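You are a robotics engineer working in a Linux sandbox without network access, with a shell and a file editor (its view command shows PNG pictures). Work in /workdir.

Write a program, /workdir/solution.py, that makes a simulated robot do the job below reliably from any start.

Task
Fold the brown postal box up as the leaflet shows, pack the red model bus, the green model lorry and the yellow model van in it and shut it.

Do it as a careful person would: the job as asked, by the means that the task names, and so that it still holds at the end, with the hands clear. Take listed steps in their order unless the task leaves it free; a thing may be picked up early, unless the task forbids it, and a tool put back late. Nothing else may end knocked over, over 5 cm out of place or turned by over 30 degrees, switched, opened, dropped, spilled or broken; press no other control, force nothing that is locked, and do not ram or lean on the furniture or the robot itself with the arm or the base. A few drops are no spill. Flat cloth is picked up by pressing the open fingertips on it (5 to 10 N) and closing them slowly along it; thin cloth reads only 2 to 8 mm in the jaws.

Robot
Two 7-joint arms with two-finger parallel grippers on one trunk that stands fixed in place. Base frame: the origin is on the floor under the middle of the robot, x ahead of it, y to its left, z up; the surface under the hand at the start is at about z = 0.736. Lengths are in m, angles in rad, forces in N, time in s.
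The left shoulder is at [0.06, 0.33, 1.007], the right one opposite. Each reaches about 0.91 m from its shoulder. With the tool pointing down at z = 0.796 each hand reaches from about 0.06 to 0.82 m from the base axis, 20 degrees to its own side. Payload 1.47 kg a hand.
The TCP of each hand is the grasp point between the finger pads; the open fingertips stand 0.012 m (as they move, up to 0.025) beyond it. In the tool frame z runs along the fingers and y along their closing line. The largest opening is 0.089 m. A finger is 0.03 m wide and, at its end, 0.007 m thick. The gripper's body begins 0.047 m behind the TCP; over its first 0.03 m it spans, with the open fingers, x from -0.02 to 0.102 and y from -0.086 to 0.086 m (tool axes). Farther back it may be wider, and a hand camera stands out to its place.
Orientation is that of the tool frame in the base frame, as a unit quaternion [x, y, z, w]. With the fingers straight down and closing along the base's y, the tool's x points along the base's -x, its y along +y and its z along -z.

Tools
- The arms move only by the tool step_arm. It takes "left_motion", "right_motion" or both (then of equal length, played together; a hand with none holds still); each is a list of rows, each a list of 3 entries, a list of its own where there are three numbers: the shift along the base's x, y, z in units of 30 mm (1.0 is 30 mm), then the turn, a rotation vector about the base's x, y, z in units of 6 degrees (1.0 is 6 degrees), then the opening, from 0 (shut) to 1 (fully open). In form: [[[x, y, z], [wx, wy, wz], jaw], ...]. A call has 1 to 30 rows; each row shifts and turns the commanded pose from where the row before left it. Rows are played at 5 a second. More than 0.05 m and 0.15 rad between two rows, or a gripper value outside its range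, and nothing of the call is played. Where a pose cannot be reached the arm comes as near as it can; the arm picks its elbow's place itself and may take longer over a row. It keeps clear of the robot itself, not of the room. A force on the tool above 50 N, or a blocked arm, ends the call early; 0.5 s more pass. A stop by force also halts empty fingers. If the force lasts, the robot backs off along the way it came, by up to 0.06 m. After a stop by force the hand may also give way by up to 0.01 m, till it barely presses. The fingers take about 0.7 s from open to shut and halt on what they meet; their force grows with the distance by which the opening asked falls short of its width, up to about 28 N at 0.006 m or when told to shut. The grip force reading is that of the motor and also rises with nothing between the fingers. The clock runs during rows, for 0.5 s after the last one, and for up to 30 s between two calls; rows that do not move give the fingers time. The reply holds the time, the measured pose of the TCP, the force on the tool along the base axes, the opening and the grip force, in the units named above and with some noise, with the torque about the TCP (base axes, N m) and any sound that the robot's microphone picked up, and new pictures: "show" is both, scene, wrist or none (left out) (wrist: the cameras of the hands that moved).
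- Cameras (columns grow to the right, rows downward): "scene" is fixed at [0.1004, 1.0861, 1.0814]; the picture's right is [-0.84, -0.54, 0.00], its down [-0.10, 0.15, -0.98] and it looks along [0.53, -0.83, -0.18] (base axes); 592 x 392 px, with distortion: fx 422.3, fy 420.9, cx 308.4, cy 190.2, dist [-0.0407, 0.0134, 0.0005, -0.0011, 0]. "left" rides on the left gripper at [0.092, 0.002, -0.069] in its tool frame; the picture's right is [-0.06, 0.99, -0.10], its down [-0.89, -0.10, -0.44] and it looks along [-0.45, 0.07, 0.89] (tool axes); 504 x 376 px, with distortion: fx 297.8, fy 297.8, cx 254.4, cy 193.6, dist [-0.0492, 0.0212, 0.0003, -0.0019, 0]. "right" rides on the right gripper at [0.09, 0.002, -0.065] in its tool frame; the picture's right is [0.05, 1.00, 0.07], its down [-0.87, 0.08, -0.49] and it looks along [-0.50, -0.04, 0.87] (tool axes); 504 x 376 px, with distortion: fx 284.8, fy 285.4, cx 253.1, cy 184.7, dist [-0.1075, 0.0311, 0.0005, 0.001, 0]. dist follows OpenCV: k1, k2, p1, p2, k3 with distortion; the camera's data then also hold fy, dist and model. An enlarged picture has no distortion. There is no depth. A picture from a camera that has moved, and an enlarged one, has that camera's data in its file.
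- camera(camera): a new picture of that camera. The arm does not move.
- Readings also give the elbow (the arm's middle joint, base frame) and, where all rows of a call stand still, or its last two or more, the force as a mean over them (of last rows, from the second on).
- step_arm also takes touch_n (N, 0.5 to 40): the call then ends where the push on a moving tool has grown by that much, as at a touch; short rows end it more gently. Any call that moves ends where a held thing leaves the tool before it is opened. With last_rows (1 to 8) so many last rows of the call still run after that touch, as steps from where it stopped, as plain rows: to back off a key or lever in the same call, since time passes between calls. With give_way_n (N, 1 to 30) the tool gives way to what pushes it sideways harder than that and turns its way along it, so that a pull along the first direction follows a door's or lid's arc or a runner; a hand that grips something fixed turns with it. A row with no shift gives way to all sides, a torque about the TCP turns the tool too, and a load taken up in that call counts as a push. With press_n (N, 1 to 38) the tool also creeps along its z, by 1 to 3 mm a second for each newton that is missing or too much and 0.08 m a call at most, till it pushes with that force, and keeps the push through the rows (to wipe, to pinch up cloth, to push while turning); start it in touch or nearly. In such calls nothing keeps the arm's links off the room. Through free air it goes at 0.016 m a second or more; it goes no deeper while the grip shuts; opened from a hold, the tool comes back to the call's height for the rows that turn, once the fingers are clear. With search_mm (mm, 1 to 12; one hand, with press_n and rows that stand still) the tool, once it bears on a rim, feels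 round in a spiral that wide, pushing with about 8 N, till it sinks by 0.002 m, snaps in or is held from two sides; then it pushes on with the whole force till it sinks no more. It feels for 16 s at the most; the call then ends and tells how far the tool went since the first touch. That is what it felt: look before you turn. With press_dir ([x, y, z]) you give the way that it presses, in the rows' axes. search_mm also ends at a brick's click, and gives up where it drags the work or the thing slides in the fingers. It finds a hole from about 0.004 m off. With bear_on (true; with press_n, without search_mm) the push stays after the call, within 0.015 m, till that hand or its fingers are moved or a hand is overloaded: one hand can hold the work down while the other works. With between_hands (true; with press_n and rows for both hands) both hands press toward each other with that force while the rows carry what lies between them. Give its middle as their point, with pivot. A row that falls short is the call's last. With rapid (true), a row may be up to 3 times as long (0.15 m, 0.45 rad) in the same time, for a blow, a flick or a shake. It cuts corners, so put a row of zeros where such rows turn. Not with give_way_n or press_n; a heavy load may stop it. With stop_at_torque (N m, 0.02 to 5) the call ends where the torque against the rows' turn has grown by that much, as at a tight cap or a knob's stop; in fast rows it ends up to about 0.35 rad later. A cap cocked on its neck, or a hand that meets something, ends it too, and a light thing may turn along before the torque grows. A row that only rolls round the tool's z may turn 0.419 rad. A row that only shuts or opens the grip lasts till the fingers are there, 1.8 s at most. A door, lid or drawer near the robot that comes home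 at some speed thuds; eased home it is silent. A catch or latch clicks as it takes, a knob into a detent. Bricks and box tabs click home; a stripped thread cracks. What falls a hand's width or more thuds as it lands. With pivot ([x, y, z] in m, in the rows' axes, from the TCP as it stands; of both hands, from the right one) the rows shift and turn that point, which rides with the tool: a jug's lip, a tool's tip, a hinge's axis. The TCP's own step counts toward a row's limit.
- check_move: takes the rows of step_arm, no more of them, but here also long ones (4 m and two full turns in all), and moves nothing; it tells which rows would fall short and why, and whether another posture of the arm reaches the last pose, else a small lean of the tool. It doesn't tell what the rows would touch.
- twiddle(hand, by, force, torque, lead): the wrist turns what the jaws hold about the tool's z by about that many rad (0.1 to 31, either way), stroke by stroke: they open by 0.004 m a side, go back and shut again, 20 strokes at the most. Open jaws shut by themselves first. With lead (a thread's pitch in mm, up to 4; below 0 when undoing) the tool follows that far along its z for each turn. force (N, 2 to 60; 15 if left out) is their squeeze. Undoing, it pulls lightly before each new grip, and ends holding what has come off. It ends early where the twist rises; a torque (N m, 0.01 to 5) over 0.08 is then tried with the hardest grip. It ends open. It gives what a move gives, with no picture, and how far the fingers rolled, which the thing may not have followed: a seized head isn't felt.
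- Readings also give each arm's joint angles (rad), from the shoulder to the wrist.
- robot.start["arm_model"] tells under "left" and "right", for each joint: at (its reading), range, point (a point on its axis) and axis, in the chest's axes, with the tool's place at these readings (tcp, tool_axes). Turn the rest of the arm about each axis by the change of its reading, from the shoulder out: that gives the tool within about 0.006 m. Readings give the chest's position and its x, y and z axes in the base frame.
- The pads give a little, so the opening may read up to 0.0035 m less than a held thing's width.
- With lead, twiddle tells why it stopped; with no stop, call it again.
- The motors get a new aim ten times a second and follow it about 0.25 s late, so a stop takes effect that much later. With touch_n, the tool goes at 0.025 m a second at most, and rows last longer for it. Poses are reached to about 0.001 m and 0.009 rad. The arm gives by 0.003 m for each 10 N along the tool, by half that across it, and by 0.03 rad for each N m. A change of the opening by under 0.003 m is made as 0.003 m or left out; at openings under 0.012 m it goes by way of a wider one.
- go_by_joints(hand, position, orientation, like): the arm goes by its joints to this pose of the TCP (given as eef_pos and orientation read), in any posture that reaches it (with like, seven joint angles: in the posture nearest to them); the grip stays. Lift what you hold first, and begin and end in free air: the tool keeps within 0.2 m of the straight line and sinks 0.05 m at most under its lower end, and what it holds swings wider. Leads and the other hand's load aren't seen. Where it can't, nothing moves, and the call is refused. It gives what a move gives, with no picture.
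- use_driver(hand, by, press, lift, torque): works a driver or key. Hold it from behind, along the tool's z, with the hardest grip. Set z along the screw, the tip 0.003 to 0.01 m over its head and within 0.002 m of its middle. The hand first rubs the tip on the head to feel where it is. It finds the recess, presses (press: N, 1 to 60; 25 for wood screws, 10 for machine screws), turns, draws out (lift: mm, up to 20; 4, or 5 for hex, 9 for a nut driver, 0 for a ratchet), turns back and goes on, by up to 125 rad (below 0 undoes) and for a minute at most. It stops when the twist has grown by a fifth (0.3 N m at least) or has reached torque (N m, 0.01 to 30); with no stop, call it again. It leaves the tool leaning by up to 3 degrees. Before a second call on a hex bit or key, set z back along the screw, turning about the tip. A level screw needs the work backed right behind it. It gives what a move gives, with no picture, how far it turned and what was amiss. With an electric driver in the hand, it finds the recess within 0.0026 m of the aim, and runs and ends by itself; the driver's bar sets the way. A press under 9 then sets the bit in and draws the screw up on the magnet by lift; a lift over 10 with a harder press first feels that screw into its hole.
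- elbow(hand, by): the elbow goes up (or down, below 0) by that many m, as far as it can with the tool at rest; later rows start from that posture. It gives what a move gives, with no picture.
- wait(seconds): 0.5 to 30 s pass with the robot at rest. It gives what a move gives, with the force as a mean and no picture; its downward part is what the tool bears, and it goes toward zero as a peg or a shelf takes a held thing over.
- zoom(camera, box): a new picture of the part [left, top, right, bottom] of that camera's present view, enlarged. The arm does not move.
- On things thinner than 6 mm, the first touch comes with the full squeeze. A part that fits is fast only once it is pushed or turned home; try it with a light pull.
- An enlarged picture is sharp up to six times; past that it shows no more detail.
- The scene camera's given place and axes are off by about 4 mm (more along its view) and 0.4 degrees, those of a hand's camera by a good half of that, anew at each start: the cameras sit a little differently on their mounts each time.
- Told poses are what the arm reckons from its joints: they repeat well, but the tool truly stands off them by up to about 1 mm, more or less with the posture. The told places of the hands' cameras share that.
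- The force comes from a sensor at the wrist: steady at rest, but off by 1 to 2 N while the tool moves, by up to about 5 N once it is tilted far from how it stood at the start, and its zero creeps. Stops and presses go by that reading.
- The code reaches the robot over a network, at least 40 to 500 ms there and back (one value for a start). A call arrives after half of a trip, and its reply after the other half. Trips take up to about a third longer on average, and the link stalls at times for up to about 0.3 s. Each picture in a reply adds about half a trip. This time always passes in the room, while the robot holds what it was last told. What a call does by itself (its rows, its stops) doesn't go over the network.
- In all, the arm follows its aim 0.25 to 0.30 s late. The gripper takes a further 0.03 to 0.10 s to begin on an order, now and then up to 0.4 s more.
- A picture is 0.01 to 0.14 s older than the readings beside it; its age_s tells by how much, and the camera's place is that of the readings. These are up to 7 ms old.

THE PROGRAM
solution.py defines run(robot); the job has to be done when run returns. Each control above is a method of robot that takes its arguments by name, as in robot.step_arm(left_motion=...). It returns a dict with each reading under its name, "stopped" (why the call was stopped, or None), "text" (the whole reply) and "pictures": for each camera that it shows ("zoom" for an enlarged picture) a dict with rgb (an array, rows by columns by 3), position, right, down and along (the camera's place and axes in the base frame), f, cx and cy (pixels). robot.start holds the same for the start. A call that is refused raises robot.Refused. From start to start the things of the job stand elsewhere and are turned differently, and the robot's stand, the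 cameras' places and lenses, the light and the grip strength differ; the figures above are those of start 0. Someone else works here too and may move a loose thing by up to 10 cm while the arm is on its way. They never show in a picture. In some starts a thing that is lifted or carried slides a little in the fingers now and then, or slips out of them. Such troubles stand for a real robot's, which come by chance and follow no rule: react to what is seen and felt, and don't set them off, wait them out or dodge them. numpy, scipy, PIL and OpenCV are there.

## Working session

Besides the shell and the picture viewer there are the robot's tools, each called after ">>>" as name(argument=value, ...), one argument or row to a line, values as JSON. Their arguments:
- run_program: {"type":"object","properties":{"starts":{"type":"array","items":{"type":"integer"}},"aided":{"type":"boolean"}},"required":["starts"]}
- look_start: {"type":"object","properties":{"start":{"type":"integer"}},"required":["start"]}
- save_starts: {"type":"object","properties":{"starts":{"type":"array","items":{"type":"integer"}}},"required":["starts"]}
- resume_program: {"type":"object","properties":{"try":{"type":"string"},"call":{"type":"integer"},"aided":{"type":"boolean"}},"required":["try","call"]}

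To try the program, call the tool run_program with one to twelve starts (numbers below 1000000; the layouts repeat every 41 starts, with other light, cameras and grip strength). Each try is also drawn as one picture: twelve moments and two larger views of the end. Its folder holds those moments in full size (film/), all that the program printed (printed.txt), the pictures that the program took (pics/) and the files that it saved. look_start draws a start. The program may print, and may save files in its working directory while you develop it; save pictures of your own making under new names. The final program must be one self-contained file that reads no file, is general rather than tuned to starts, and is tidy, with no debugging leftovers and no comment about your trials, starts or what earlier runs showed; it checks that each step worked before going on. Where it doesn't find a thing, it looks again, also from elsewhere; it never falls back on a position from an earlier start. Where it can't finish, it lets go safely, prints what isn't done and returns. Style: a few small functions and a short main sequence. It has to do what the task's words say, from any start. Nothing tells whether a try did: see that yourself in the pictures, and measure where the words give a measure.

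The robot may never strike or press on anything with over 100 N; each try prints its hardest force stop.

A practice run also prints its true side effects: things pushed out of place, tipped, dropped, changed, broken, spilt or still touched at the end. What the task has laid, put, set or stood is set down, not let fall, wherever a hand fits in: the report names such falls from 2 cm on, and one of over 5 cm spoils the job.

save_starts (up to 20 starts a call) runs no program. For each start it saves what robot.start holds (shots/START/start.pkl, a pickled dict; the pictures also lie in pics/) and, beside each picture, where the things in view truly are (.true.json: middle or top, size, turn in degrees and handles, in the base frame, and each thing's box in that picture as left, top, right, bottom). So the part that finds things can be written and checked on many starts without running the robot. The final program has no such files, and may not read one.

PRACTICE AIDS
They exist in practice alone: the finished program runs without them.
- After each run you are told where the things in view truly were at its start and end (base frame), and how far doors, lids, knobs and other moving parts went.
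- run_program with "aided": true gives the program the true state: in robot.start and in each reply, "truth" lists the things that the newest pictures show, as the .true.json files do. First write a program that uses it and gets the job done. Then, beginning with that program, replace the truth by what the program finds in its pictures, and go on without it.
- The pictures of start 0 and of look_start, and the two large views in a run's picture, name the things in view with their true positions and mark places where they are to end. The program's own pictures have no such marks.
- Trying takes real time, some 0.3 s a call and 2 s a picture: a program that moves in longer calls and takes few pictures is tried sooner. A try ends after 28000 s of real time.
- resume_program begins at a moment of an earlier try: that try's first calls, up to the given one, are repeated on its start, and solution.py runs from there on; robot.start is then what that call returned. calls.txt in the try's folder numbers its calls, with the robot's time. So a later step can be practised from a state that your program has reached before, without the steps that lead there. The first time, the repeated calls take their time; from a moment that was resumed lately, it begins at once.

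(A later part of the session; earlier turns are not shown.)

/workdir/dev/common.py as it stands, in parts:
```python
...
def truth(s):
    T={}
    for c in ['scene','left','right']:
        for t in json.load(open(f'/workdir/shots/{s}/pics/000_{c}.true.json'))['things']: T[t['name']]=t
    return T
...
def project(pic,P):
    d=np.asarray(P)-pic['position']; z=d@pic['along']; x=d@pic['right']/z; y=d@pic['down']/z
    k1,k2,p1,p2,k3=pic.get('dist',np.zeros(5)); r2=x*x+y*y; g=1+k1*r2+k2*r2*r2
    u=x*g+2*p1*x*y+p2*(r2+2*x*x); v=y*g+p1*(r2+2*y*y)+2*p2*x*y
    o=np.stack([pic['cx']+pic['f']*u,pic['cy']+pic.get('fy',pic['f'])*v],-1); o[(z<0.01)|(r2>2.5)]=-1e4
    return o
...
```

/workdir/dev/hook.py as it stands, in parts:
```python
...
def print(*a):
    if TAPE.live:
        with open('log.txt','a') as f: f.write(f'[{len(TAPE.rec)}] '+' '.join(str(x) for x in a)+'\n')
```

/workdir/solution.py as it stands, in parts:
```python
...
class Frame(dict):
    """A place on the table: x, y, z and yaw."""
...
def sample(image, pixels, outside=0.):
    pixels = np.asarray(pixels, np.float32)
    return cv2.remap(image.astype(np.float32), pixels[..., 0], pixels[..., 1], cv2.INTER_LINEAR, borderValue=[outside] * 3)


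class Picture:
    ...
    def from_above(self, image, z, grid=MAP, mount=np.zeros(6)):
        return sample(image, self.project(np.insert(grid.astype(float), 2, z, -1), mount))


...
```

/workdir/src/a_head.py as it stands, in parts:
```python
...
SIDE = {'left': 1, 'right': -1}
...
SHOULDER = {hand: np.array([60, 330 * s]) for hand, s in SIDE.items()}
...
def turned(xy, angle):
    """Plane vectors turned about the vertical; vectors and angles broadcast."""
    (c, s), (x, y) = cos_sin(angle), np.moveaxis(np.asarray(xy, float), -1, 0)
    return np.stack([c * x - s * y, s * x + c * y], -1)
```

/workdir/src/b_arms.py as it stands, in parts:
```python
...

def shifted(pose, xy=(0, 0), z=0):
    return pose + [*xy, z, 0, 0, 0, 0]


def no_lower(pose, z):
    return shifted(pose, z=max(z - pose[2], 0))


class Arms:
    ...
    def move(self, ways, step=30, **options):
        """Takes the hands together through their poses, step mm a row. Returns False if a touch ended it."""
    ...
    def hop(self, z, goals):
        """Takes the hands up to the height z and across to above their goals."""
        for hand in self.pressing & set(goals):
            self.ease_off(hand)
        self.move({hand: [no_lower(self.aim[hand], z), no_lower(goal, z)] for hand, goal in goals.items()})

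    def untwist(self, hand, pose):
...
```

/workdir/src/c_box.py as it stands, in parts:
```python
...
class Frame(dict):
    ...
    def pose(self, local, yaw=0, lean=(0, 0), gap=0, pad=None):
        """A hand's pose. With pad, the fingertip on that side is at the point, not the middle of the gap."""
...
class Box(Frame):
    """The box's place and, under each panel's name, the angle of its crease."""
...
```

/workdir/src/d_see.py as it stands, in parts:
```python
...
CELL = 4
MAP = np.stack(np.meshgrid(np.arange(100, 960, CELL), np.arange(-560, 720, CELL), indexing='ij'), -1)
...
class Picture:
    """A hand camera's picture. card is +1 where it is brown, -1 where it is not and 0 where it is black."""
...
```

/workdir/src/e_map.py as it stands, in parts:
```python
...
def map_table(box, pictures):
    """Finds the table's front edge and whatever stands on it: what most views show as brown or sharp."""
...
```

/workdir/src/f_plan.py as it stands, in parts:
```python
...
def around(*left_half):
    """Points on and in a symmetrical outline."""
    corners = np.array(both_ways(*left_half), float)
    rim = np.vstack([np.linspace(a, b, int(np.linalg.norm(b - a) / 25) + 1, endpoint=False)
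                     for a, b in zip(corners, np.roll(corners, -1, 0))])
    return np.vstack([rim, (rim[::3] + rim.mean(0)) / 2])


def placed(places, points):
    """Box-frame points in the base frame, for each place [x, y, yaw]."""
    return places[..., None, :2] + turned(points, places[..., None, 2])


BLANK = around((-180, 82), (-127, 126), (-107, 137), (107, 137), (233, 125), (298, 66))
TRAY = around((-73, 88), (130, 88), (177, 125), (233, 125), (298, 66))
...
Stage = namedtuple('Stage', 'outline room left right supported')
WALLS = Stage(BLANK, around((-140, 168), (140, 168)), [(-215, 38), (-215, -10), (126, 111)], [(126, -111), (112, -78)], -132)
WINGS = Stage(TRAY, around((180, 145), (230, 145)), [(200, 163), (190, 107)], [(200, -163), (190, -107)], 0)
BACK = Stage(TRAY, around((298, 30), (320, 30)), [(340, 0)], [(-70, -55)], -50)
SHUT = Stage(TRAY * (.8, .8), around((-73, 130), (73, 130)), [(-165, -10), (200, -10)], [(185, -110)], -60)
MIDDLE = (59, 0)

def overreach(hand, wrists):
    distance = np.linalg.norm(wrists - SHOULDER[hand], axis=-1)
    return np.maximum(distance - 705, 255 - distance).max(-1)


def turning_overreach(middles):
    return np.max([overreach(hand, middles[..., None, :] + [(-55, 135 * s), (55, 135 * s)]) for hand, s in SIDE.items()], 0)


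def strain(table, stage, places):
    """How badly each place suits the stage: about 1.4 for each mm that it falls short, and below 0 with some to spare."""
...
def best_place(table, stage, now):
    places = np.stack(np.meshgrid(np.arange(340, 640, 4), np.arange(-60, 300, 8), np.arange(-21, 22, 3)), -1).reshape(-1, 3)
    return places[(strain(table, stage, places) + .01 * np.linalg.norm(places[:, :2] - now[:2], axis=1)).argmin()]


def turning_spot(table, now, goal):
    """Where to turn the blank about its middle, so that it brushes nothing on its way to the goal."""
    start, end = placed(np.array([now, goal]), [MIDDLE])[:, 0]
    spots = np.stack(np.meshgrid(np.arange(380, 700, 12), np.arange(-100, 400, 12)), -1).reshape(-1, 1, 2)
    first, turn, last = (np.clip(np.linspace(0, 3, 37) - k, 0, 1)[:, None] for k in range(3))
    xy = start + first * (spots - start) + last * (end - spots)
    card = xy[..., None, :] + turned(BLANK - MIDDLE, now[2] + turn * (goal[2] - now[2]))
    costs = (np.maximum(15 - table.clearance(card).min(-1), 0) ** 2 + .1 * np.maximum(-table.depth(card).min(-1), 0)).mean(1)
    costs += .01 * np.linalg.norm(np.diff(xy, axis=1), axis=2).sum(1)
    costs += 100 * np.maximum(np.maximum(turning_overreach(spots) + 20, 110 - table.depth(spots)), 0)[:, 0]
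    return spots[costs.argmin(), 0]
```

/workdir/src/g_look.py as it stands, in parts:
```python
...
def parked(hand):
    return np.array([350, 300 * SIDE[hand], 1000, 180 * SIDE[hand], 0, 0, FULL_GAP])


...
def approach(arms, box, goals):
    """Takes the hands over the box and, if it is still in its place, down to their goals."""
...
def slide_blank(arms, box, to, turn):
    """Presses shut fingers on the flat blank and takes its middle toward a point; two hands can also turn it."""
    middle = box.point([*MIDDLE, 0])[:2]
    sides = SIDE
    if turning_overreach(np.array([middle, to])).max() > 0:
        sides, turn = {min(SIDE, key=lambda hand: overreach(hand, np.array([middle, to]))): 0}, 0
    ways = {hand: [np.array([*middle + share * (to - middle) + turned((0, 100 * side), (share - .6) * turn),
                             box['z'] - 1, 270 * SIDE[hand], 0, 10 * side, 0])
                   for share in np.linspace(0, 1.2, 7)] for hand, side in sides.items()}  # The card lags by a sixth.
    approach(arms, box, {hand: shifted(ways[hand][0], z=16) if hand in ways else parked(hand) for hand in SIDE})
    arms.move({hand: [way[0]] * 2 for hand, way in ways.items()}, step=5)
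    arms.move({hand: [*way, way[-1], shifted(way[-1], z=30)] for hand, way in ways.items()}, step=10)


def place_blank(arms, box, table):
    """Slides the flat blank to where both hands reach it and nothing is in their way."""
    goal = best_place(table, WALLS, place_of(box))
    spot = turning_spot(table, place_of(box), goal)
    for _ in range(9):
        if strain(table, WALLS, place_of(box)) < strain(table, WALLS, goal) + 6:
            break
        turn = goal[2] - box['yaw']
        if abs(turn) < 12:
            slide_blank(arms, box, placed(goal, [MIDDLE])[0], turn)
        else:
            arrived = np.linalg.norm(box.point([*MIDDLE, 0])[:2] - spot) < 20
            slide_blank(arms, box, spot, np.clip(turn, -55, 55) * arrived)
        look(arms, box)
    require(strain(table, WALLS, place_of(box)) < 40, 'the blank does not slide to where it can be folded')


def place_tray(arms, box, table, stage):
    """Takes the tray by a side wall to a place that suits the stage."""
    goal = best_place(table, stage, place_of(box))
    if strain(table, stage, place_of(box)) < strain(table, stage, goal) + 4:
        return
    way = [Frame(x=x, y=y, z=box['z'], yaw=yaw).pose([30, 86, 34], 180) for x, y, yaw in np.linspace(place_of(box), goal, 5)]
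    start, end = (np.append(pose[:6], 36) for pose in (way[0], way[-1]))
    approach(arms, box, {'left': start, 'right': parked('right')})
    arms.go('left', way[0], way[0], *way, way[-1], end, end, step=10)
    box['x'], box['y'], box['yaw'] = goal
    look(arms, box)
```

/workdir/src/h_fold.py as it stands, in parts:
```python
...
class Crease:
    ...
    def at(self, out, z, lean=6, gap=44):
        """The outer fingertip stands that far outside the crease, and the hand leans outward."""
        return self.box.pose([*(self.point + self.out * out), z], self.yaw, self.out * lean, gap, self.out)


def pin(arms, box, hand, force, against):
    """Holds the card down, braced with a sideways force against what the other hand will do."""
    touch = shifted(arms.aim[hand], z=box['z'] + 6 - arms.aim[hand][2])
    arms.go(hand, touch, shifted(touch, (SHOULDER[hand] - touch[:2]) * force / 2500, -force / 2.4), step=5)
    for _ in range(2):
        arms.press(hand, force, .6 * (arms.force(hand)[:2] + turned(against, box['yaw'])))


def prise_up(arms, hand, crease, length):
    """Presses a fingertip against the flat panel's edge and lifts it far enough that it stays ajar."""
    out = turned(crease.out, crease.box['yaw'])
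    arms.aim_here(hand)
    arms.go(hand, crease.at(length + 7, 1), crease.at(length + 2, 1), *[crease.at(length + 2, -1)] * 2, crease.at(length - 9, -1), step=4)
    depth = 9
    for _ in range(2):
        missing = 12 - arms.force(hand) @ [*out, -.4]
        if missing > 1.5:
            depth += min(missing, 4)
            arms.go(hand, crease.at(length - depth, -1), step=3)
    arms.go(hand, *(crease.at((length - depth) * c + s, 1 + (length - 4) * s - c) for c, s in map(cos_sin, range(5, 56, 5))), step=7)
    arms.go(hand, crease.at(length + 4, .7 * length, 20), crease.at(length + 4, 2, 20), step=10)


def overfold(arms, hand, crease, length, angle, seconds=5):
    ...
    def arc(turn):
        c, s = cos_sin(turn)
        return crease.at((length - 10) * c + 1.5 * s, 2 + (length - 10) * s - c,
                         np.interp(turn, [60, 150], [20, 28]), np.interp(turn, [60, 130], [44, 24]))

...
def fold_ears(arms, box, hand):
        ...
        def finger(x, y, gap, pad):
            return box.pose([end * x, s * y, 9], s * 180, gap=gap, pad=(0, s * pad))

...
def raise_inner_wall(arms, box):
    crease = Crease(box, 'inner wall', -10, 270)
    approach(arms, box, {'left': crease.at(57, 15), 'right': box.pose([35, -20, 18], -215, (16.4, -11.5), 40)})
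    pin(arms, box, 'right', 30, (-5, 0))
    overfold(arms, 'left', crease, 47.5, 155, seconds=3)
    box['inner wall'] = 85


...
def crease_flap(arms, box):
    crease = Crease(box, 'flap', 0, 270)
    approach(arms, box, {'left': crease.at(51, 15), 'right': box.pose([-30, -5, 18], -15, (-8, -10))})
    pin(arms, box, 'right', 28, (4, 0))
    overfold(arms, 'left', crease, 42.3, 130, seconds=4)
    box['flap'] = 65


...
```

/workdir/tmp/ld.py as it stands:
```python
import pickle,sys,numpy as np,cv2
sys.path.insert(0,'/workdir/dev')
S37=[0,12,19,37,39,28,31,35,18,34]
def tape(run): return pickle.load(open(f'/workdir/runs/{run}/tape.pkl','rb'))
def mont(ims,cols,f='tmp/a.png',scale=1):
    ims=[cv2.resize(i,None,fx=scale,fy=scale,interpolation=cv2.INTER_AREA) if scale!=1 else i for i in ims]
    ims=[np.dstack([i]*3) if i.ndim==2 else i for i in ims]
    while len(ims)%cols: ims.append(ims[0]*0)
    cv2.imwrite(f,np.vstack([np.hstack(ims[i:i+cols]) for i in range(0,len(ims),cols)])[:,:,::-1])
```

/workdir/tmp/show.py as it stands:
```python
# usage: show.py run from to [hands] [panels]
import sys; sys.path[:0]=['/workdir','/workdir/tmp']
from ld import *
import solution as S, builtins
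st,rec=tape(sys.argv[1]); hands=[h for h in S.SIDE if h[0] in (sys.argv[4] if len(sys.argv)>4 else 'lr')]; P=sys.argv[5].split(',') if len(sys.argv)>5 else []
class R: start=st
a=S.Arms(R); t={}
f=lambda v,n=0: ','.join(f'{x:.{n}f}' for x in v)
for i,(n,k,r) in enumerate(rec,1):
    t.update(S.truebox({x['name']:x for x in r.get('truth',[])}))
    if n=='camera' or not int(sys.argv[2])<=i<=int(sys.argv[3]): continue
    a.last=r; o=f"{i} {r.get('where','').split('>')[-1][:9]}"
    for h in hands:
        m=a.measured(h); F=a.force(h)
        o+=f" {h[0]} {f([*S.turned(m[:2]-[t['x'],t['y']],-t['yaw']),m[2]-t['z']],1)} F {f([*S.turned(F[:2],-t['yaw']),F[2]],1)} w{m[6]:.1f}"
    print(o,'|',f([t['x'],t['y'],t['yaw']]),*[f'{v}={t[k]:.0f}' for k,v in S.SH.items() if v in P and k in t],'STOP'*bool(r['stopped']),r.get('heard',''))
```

```bash
cd /workdir && python3 tmp/show.py 041_start35 49 51 lr;  python3 tmp/show.py 041_start19 86 98 lr; python3 - <<'E'
import sys; sys.path[:0]=['/workdir','/workdir/tmp']
from ld import *
np.set_printoptions(precision=2,suppress=True)
st,rec=tape('041_start35')
for i in (30,31,32,48,49,50): r=rec[i][2]; print(i+1,np.array(r['left_joint angles']),np.array(r['left_eef_pos']),np.array(r['right_joint angles']),r['clock'])
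st,rec=tape('041_start19'); mont([rec[98][2]['pictures']['left']['rgb'],rec[99][2]['pictures']['right']['rgb']],2)
E
```

```text
49 approach l 157.7,16.2,14.1 F -0.0,0.1,-0.2 w0.0 r -40.1,-16.0,14.4 F 0.2,-0.1,-0.2 w0.0 | 419,123,114  
50 slide_bla l 157.4,15.9,4.4 F 4.1,9.7,27.5 w0.0 r -40.8,-15.8,5.1 F -1.9,5.2,12.8 w0.0 | 420,124,114  
51 slide_bla l 157.2,13.0,5.0 F 0.3,0.2,4.5 w0.0 r -41.3,-13.9,5.7 F 0.6,-0.1,-0.3 w0.0 | 421,124,113 STOP 
86 approach l 28.9,96.3,14.3 F -0.1,-0.5,0.1 w0.0 r 92.2,-93.1,15.6 F 0.2,-0.1,-0.4 w0.0 | 437,218,-15  
87 slide_bla l 29.3,96.4,5.4 F -4.3,-1.4,12.8 w0.0 r 92.3,-93.1,5.8 F -1.9,-3.2,9.7 w0.0 | 438,218,-15  
88 slide_bla l 111.4,85.3,29.5 F 0.0,0.3,-0.3 w0.0 r 145.8,-112.1,28.8 F 0.1,-0.1,-0.4 w0.0 | 438,213,-14  
89 look l 24.9,65.0,239.2 F 0.1,-0.7,-0.4 w88.7 r 81.3,-168.4,239.9 F -0.1,0.2,-0.9 w88.7 | 438,213,-14  
92 approach l 29.4,96.7,90.2 F 0.0,0.0,0.2 w0.0 r 91.9,-93.7,89.9 F -0.1,0.3,-0.4 w0.0 | 438,213,-14  
95 approach l 29.8,96.6,14.9 F 0.8,-0.2,0.2 w0.0 r 90.7,-93.2,14.7 F 0.1,0.3,-0.5 w0.0 | 438,213,-14  
96 slide_bla l 29.6,96.8,5.3 F -6.1,-1.9,15.8 w0.0 r 91.1,-93.8,5.8 F -3.0,-4.6,11.6 w0.0 | 438,213,-14  
97 slide_bla l 112.5,88.2,29.2 F 0.6,0.2,-0.4 w0.0 r 140.9,-110.2,28.3 F 0.3,0.2,-0.2 w0.0 | 439,209,-13  
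98 look l 25.8,69.4,238.7 F 0.5,0.4,0.4 w88.7 r 78.7,-165.4,238.7 F -0.2,-0.3,-0.2 w88.7 | 439,209,-13  
31 [-0.83 -0.26  1.09  2.84  0.84  0.55  1.06] [0.35 0.26 0.77] [ 0.33  0.61  0.48  1.93 -0.25  0.56  2.5 ] 55.3
32 [-0.87 -0.18  1.14  2.84  0.79  0.47  1.1 ] [0.35 0.26 0.76] [ 0.33  0.64  0.48  1.92 -0.29  0.55  2.52] 57.0
33 [-0.9   0.15  0.99  2.56  0.11  0.49  1.56] [0.44 0.26 0.79] [ 0.37  0.38  0.58  2.26 -0.23  0.43  2.67] 62.3
49 [-0.89 -0.34  1.16  2.85  0.94  0.6   1.  ] [0.34 0.26 0.77] [ 0.31  0.61  0.5   1.93 -0.28  0.56  2.52] 83.2
50 [-0.94 -0.26  1.23  2.85  0.9   0.52  1.03] [0.34 0.26 0.76] [ 0.33  0.63  0.48  1.93 -0.29  0.55  2.53] 84.9
51 [-0.99 -0.23  1.24  2.83  0.85  0.52  1.05] [0.35 0.27 0.77] [ 0.33  0.61  0.48  1.96 -0.29  0.52  2.53] 86.3
```

View /workdir/tmp/a.png

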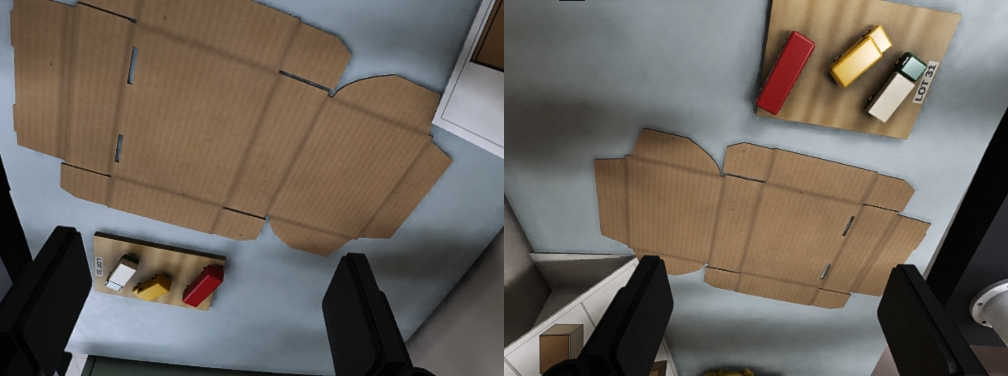

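```bash
cd /workdir && python3 - <<'E'
p='src/f_plan.py'; s=open(p).read()
s=s.replace("[(-215, 38), (-215, -10), (126, 111)], [(126, -111), (112, -78)], -132","[(-215, 38), (-215, -10), (-126, 145), (126, 111)], [(66, -111)], -132")
s=s.replace("[(200, 163), (190, 107)], [(200, -163), (190, -107)], 0)","[(205, 107), (30, 86)], [(205, -107)], -40)")
s=s.replace("[(340, 0)], [(-70, -55)]","[(340, 0), (30, 86)], [(-70, -55)]").replace("[(185, -110)], -60","[(185, -110), (0, 42)], -60")
s=s.replace("""def overreach(hand, wrists):
    distance = np.linalg.norm(wrists - SHOULDER[hand], axis=-1)
    return np.maximum(distance - 705, 255 - distance).max(-1)""","""def overreach(hand, wrists, nearest=255):
    distance = np.linalg.norm(wrists - SHOULDER[hand], axis=-1)
    return np.maximum(distance - 705, nearest - distance).max(-1)""").replace("(55, 135 * s)])","(55, 135 * s)], 280)").replace("turning_overreach(spots) + 20","turning_overreach(spots) + 35")
open(p,'w').write(s)
p='src/g_look.py'; s=open(p).read()
a=s.index("    ways = {hand: [np.array([*middle"); b=s.index("def place_blank")
s=s[:a]+'''    ways = {hand: [] for hand in sides}
    for hand, share in product(sides, np.linspace(0, 1.15, 7)):  # The card lags behind the fingers.
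        xy = middle + share * (to - middle) + turned((0, 100 * sides[hand]), (share - .575) * 1.2 * turn)
        ways[hand].append(np.array([*xy, box['z'] + 4 - 10 * give(hand, xy), 270 * SIDE[hand], 0, 6 * sides[hand], 0]))
    approach(arms, box, {hand: shifted(ways[hand][0], z=16) if hand in ways else parked(hand) for hand in SIDE})
    arms.move({hand: [way[0], *way, way[-1], shifted(way[-1], z=20)] for hand, way in ways.items()}, step=7)


'''+s[b:]
s=s.replace("spot) < 20","spot) < 40").replace("-55, 55","-48, 48").replace("range(9)","range(12)")
open(p,'w').write(s)
p='src/b_arms.py'; s=open(p).read()
s=s.replace('''def shifted(''','''def give(hand, xy):
    """How many mm the arm gives for each newton with which it presses down there."""
    return np.linalg.norm(xy - SHOULDER[hand]) / 1100


def shifted(''')
s=s.replace('''        self.move({hand: [no_lower(self.aim[hand], z), no_lower(goal, z)] for hand, goal in goals.items()})
''','''        starts, ends = ({hand: no_lower(pose, z) for hand, pose in poses.items()} for poses in (self.aim, {**self.aim, **goals}))
        # The wrists turn at whichever end the hands are farther apart, so that their cameras clear each other.
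        close, apart = sorted((starts, ends), key=lambda poses: np.linalg.norm((poses['left'] - poses['right'])[:2]))
        self.move({hand: [starts[hand], np.where(np.arange(7) == 3, close[hand], apart[hand]), ends[hand]] for hand in goals})
''')
open(p,'w').write(s)
p='src/h_fold.py'; s=open(p).read()
s=s.replace("box['z'] + 6 - arms","box['z'] + 7 - arms").replace("-force / 2.4)","-force * give(hand, touch[:2]))")
s=s.replace("box.pose([35, -20, 18], -215, (16.4, -11.5), 40)","box.pose([42, -15, 18], -270, (3, -19), 30)")
s=s.replace("box.pose([end * x, s * y, 9], s * 180, gap=gap, pad=(0, s * pad))","box.pose([end * x, s * y, 11], s * 180, (-end * 14 * (x > 95), 0), gap, (0, s * pad))")
s=s.replace("42.3, 130","42.3, 142")
open(p,'w').write(s)
E
sed -i 's/, (-126, 145), (126, 111)\]/, (-90, 112), (90, 90)]/; s/\[(66, -111)\]/[(66, -111), (84, -80)]/' src/f_plan.py; ./mk2 1; cat > tmp/t4.py <<'E'
import sys,time; sys.path[:0]=['/workdir','tmp']
from ld import *
exec(''.join(open(f'src/{f}.py').read() for f in ('a_head','b_arms','c_box','d_see','e_map','f_plan')))
F=pickle.load(open('tmp/fits.pkl','rb')); M=pickle.load(open('tmp/maps.pkl','rb')); ims=[]
for s in S37:
    st,rec=tape(f'037_start{s}'); box=Box(F[s][0])
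    pics=[Picture(h,r_[2]['pictures'][h]) for r_ in rec[:4] for h in SIDE]
    table=map_table(box,pics); im=M[s][2].copy(); im[table.room<0]//=2
    now=np.array([box['x'],box['y'],box['yaw']]); o=f'{s}:'; t0=time.time()
    def draw(p,pts,c):
        for q in ((placed(p,pts)-MAP[0,0])[:,::-1]/CELL).round().astype(int): cv2.circle(im,tuple(q.tolist()),1,c,-1)
    for stage,c in ((WALLS,(255,0,0)),(WINGS,(0,255,0)),(BACK,(0,0,255)),(SHUT,(255,255,0))):
        goal=best_place(table,stage,now); a,b=strain(table,stage,now),strain(table,stage,goal)
        o+=f' | {goal.round().astype(int).tolist()} {a:.0f}>{b:.0f}'
        if stage is WALLS: o+=f' spot {turning_spot(table,now,goal)}'; draw(goal,stage.outline,c)
        now=goal
    print(o,round(time.time()-t0,1))
    if s in (19,12,0): ims.append(im[::-1,::-1])
mont(ims,3,scale=1.5)
E
python3 tmp/t4.py
```

```text
0: | [540, 140, 0] 63>-6 spot [620  68] | [464, 100, 0] 98>-6 | [440, 140, 21] 103>5 | [468, 132, 0] 47>-6 1.2
12: | [528, 180, -3] 23>-4 spot [572 152] | [440, 140, 0] 97>-6 | [432, 132, 21] 56>2 | [452, 132, 0] 31>-6 1.2
19: | [488, 196, -21] 325>37 spot [404 320] | [368, 156, 0] 52>-6 | [368, 156, 0] -6>-6 | [432, 188, 0] 34>-1 1.1
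37: | [416, 100, 12] 22>-1 spot [440 164] | [416, 100, 0] -1>-6 | [376, 116, 0] 39>-6 | [376, 116, 0] -6>-6 1.1
39: | [428, -4, 0] 123>-0 spot [452  32] | [428, -4, 0] -6>-6 | [348, 44, 0] 109>-6 | [360, 20, 0] 1>-6 1.1
28: | [512, 156, 0] 171>-6 spot [428 236] | [456, 116, 0] 75>-6 | [380, 132, 0] 86>-6 | [388, 124, 0] -2>-6 1.1
31: | [524, 180, -3] 279>-5 spot [428 248] | [440, 140, 0] 93>-6 | [384, 148, 0] 56>-6 | [416, 148, 0] 8>-6 1.1
35: | [468, 100, 0] 568>-6 spot [428 152] | [464, 100, 0] -5>-6 | [380, 132, 0] 103>-6 | [388, 124, 0] -2>-6 1.1
18: | [512, 132, -9] 232>-1 spot [572 128] | [472, 84, 0] 17>-6 | [376, 116, 0] 121>-6 | [376, 116, 0] -6>-6 1.1
34: | [500, 148, -3] 495>-2 spot [440 188] | [408, 148, 0] 41>-6 | [396, 164, 3] 9>-4 | [444, 156, 0] 11>-6 1.1
```

View /workdir/tmp/a.png

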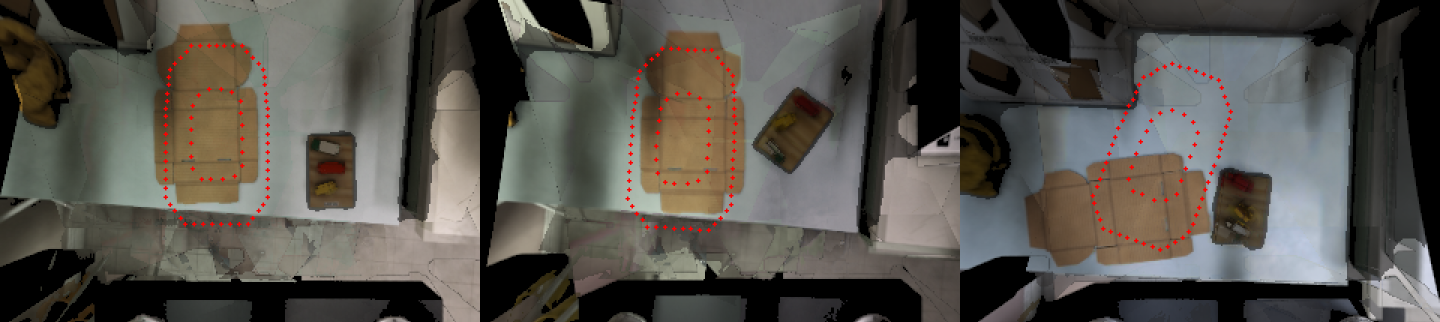

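```bash
cd /workdir && python3 - <<'E'
p='src/f_plan.py'; s=open(p).read()
a=s.index('WALLS = '); b=s.index('WINGS = ')
s=s[:a]+'''SIDES = Stage(BLANK, around((-140, 168), (140, 168)), [(-90, 60), (-60, 145), (90, 90)], [(84, -80)], -90)
FRONT = Stage(TRAY, around((-200, 30), (-180, 88), (-73, 88)), [(-215, 38), (-215, -10)], [(66, -111)], -132)
'''+s[b:]
s=s.replace('stage is WALLS','stage is FRONT')
open(p,'w').write(s)
p='src/g_look.py'; s=open(p).read(); s=s.replace('WALLS','SIDES').replace("< strain(table, stage, goal) + 4:","< strain(table, stage, goal) + 5:").replace("strain(table, SIDES, goal) + 6","strain(table, SIDES, goal) + 7"); open(p,'w').write(s)
p='src/h_fold.py'; s=open(p).read()
s=s.replace("np.interp(turn, [60, 150], [20, 28])","np.interp(turn, [20, 150], [12, 28])").replace(".7 * length, 20), crease.at(length + 4, 2, 20)",".7 * length, 12), crease.at(length + 4, 2, 12)")
open(p,'w').write(s)
E
cat > src/i_pack.py <<'E'
# ---------------------------------------------------------------- packing

# For each model: its length, the length of its painted part, how much a colour is like that paint, its Y in the box.
Model = namedtuple('Model', 'length painted paint berth')
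MODELS = {
    'bus': Model(73, 73, lambda r, g, b: (r - g) / (r + 20) - .42, 42),
    'lorry': Model(69, 22, lambda r, g, b: (g - (r + b) / 2) / (g + 20) - .15, 0),
    'van': Model(58, 58, lambda r, g, b: (np.minimum(r, g) - b) / (np.maximum(r, g) + 20) - .38, -42),
}


def painted_roof(paint, length):
    """The smallest rectangle round the best patch of paint that has a roof's size, or None."""
    patches = []
    for level in (0, .05, -.05, .1):
        mask = cv2.morphologyEx((paint > level).astype(np.uint8), cv2.MORPH_CLOSE, np.ones((3, 3)))
        mask = cv2.morphologyEx(ndimage.binary_fill_holes(mask).astype(np.uint8), cv2.MORPH_OPEN, np.ones((3, 3)))
        for contour in cv2.findContours(mask, cv2.RETR_EXTERNAL, cv2.CHAIN_APPROX_SIMPLE)[0]:
            middle, (a, b), yaw = cv2.minAreaRect(contour)
            if abs(max(a, b) - length) < 15 and 14 < min(a, b) < 37:
                full = cv2.contourArea(contour) / (a * b)
                patches.append((full - abs(min(a, b) - 23) / 50 - abs(level) / 2, middle, yaw + 90 * (b > a)))
    return max(patches)[1:] if patches and max(patches)[0] > .45 else None


def lorry_heading(rgb, cab):
    """The direction from the lorry's cab in which an even, pale box stands out."""
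    yaws = np.arange(0, 360, 2)
    inside, outside = (np.log(20 + sample(rgb, cab + turned(list(product(range(16, 50, 3), ys)), yaws[:, None])))
                       for ys in ((-10, -7, 0, 7, 10), (-17, -15, 15, 17)))
    colour = np.median(inside, 1, keepdims=True)
    contrast = np.minimum(abs(outside - colour).max(2), .3).mean(1) - 2 * abs(inside - colour).max(2).mean(1)
    return yaws[ndimage.gaussian_filter1d(contrast - np.maximum(colour[:, 0, 0] - colour[:, 0, 2] - .4, 0), 2, mode='wrap').argmax()]


def see_model(picture, mount, name, z):
    """The place of a model that stands at the height z, or None."""
    corner = picture.eye[:2] - 190
    rgb = picture.from_above(picture.rgb, z + 22, corner + np.stack(np.meshgrid(range(380), range(380)), -1), mount)
    roof = painted_roof(MODELS[name].paint(*np.moveaxis(rgb, -1, 0)), MODELS[name].painted)
    if roof:
        middle, yaw = roof
        if name == 'lorry':
            yaw = lorry_heading(rgb, middle)
            middle += turned((24, 0), yaw)
        return Frame(zip('xy', corner + middle), z=z, yaw=yaw)


E
cat > tmp/t5.py <<'E'
import sys; sys.path[:0]=['/workdir','/workdir/tmp']
from ld import *
import solution as S
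F=pickle.load(open('tmp/fits.pkl','rb'))
N={'bus':'red model bus','van':'yellow model van','lorry':'green model lorry'}
for s in S37:
    st,rec=tape(f'037_start{s}'); T={t['name']:t for t in rec[4][2]['truth']}; o=f'{s}'
    for n in N:
        t=T[N[n]]; o+=f' |{n}'
        for i in (4,0,1,2,3):
            p=S.Picture('right',rec[i][2]['pictures']['right'])
            c=np.array(t['centre'])*1e3; uv=p.project(c); vis=40<uv[0]<464 and 40<uv[1]<300 and abs(c[:2]-p.eye[:2]).max()<150
            m=S.see_model(p,F[s][1]['right'],n,F[s][0]['z']+9)
            if m: e=S.turned([m['x']-c[0],m['y']-c[1]],-t['yaw']); o+=f" {e[0]:.0f},{e[1]:.0f},{(m['yaw']-t['yaw']+90)%180-90:.0f}"+'?'*(not vis)
            elif vis: o+=' MISS'
        for i in range(4):
            if S.see_model(S.Picture('left',rec[i][2]['pictures']['left']),np.zeros(6),n,F[s][0]['z']+9): o+=' L!'
    print(o)
# finger clearance over all layouts
from common import truth
from itertools import permutations
def clear(T,a,others,gap=38):
    f=lambda t,pts: S.turned(pts,t['yaw'])+np.array(t['centre'][:2])*1e3
    fin=f(T[a],[(x,y) for x in (-16,-8,0,8,16) for y in (-gap/2-7,gap/2+7)]); best=99
    for o in others:
        q=abs(S.turned(fin-np.array(T[o]['centre'][:2])*1e3,-T[o]['yaw']))-np.array(T[o]['size'][:2])*500; best=min(best,q.max(1).min())
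    return best
out=[]
for s in range(40):
    T=truth(s)
    if all(n in T for n in N.values()): out.append(round(max(min(clear(T,p[i],p[i+1:]) for i in range(3)) for p in permutations(N.values()))))
print(sorted(out))
E
./mk2 1 && python3 tmp/t5.py
```

```text
0 |bus -0,1,-1 0,-2,-1 -1,0,-1 0,1,-1 2,0,0 |van 0,0,0 1,-2,-0 -1,-0,1 MISS 3,-1,0 |lorry -0,2,1 -1,2,7? 0,1,3 -1,1,-3? -2,1,1
12 |bus -1,-2,1 0,-4,-0? 6,-1,1? |van -1,0,-0 -2,-2,-2? 3,-1,-9? |lorry -4,-1,7 2,-0,1? 19,-24,79? -1,-1,7? 44,-14,-45?
19 |bus -1,-1,-0 3,-0,-1? -0,-0,0? |van -2,-0,-0 2,1,2 -2,2,-0? |lorry MISS
37 |bus -1,-1,-0 -0,-1,-0 MISS |van 1,-0,0 2,0,1 0,-0,0? MISS 2,1,4 |lorry -2,-0,2 22,-24,88? -2,-2,6 -15,69,54? 0,-0,2
39 |bus 1,2,0 3,-1,0 7,-1,0? 7,-1,-0? 7,-1,-0? |van -2,0,-0 2,0,-1? 3,0,-1 3,-0,-2 3,0,-0 |lorry -2,0,-4 2,1,2? 2,1,2? 2,1,2?
28 |bus 2,0,-0 1,1,0 1,-0,0 1,-2,2 -1,-1,1 |van 0,1,1 1,1,-4? 3,4,1? 13,1,1? |lorry 1,-0,-1 1,1,-1 0,0,-3? 1,1,-5 29,55,-19?
31 |bus 0,2,0 1,0,2 1,2,1 MISS 3,-1,2 |van -1,-2,-1 -2,-13,-1? |lorry -3,-0,1 -2,0,3? 21,-23,-89? 36,-17,-59?
35 |bus 0,1,1 2,1,1 2,-2,1 |van -1,1,-0 1,-1,5 -6,1,-1 |lorry 17,-25,84 -47,-22,-68?
18 |bus 0,2,-0 -1,3,-1 1,2,-1 1,-0,-0 -1,0,-1 |van 0,-1,1 2,-1,0 -0,-1,0 MISS 2,-0,3 |lorry -2,-3,6 -1,-2,2? 41,-14,-34? -1,-2,10 8,-17,42?
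34 |bus -1,1,0 -1,1,-0 -1,1,-0 MISS -1,-0,-0 |van -0,1,1 -6,1,-1? -1,-0,-1 -6,1,-1? -0,2,1 |lorry -0,-2,-4 -0,-1,-6 38,4,42? -1,-1,0
[3, 5, 6, 6, 7, 7, 8, 8, 9, 10, 10, 11, 11, 12, 12, 13, 13, 14, 15, 15, 15, 15, 16, 16, 16, 16, 17, 18, 18, 19, 19, 21, 22, 22, 24, 25, 27, 32, 35]
```

```bash
cd /workdir && cat > src/i_pack.py <<'E'
# ---------------------------------------------------------------- packing

def redness(rgb):
    return (rgb[..., 0] - rgb[..., 1]) / (rgb[..., 0] + 20) - .42


def yellowness(rgb):
    return (rgb[..., :2].min(-1) - rgb[..., 2]) / (rgb.max(-1) + 20) - .38


def paleness(rgb):
    """Above 0 where the colour is pale and even."""
    slope = np.max([ndimage.gaussian_gradient_magnitude(np.log(rgb[..., i] + 20), .7) for i in (0, 2)], 0)
    return np.where((rgb.min(-1) > .55 * rgb.max(-1)) & (rgb.max(-1) > 50), .12 - 3 * slope, -1)


# For each model: what marks out its roof, that roof's length, and its Y in the box.
MODELS = {'bus': (redness, 73, 42), 'lorry': (paleness, 43, 0), 'van': (yellowness, 58, -42)}


def roofs(mark, length):
    """Middle and direction of the marked patches that have a roof's shape, the likeliest first."""
    patches = []
    for level in (-.06, -.03, 0, .03, .06, .09):
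        mask = cv2.morphologyEx(ndimage.binary_fill_holes(mark > level).astype(np.uint8), cv2.MORPH_OPEN, np.ones((5, 5)))
        mask = cv2.morphologyEx((mark > level).astype(np.uint8), cv2.MORPH_OPEN, np.ones((3, 3)))
        for contour in cv2.findContours(mask, cv2.RETR_LIST, cv2.CHAIN_APPROX_SIMPLE)[0]:
            middle, (a, b), yaw = cv2.minAreaRect(contour)
            if abs(max(a, b) - length) < 14 and 14 < min(a, b) < 37:
                likeness = -cv2.contourArea(contour, True) / (a * b) - abs(min(a, b) - 22) / 60 - abs(max(a, b) - length) / 150
                patches.append((likeness, middle, yaw + 90 * (b > a)))
    return [(np.array(middle), yaw) for likeness, middle, yaw in sorted(patches, reverse=True) if likeness > .5]


def is_cab(rgb, spot):
    red, green, blue = np.moveaxis(sample(rgb, spot + np.stack(np.meshgrid(range(-10, 11), range(-10, 11)), -1)), -1, 0)
    return ((green > 1.25 * red + 3) & (green > 1.1 * blue + 2)).mean() > .15


def see_model(picture, mount, name, z):
    """The place of a model that stands at the height z, or None. The lorry is a pale box behind a green cab."""
    corner = picture.eye[:2] - 190
    rgb = picture.from_above(picture.rgb, z + 22, corner + np.stack(np.meshgrid(range(380), range(380)), -1), mount)
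    mark, length, _ = MODELS[name]
    for (middle, yaw), end in product(roofs(mark(rgb), length), (1, -1)):
        ahead = turned((end, 0), yaw) * (name == 'lorry')
        if name != 'lorry' or is_cab(rgb, middle + 34 * ahead):
            return Frame(zip('xy', corner + middle + 11 * ahead), z=z, yaw=yaw)


E
sed -i '/binary_fill_holes(mark/d' src/i_pack.py; sed -i '/^# finger clearance/,$d' tmp/t5.py; ./mk2 1 && python3 tmp/t5.py
```

```text
0 |bus -0,1,-1 0,-2,-1 -1,0,-1 0,1,-1 2,0,-1 |van 0,0,1 0,-1,1 -1,-0,-0 MISS 3,-1,1 |lorry -1,1,0 -1,1,0? -1,1,1 -1,1,-0? -2,1,-0
12 |bus -1,-1,0 1,-4,0? 6,-2,2? |van -2,1,1 -2,-2,-2? 2,-5,-1? |lorry -0,-0,0 1,-0,0? 1,-0,0?
19 |bus -1,-1,-0 3,-0,-1? 0,-0,0? |van -2,-0,0 1,1,2 -2,2,2? |lorry MISS
37 |bus -1,-1,-0 -0,-1,-0 MISS |van 1,-0,0 2,0,2 0,0,2? MISS 2,1,3 |lorry -1,0,-0 -1,-2,0 -2,-0,0
39 |bus 1,2,-0 3,-1,1 5,-1,-0? 6,-1,-0? 6,-1,-0? |van -2,-0,3 1,-0,-2? 3,-0,-2 3,-1,-2 3,-1,-2 |lorry 0,0,-1 3,1,-1? 3,1,-0? 3,1,-0?
28 |bus 2,0,0 1,1,0 1,-0,0 MISS -1,-0,1 |van 0,1,1 1,1,-3? 3,4,1? 13,1,1? |lorry 0,0,-0 0,0,-1 -1,1,-1? 0,2,-0 1,1,-0?
31 |bus 0,2,0 1,0,2 1,2,0 MISS 3,-1,1 |van -1,-2,-1 -3,-14,-1? |lorry -0,-0,-0 -0,1,-0? 3,1,-0?
35 |bus 0,1,1 1,1,1 1,-2,1 |van -1,1,-1 1,-1,6 -6,1,2 |lorry -0,-1,-0 1,-1,-0?
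18 |bus 0,2,-1 -0,2,-1 1,2,-1 1,-0,-0 -1,0,-1 |van 0,-1,1 2,-1,0 -0,-1,0 MISS 2,-0,3 |lorry -0,-2,0 0,-1,0? MISS
34 |bus -1,1,-0 -1,1,-0 -1,1,-0 MISS -1,-0,-0 |van -1,0,3 -6,1,-1? -1,0,0 -6,1,-1? -0,1,4 |lorry 0,-1,1 0,-0,-0 1,0,1? 0,-1,1
```

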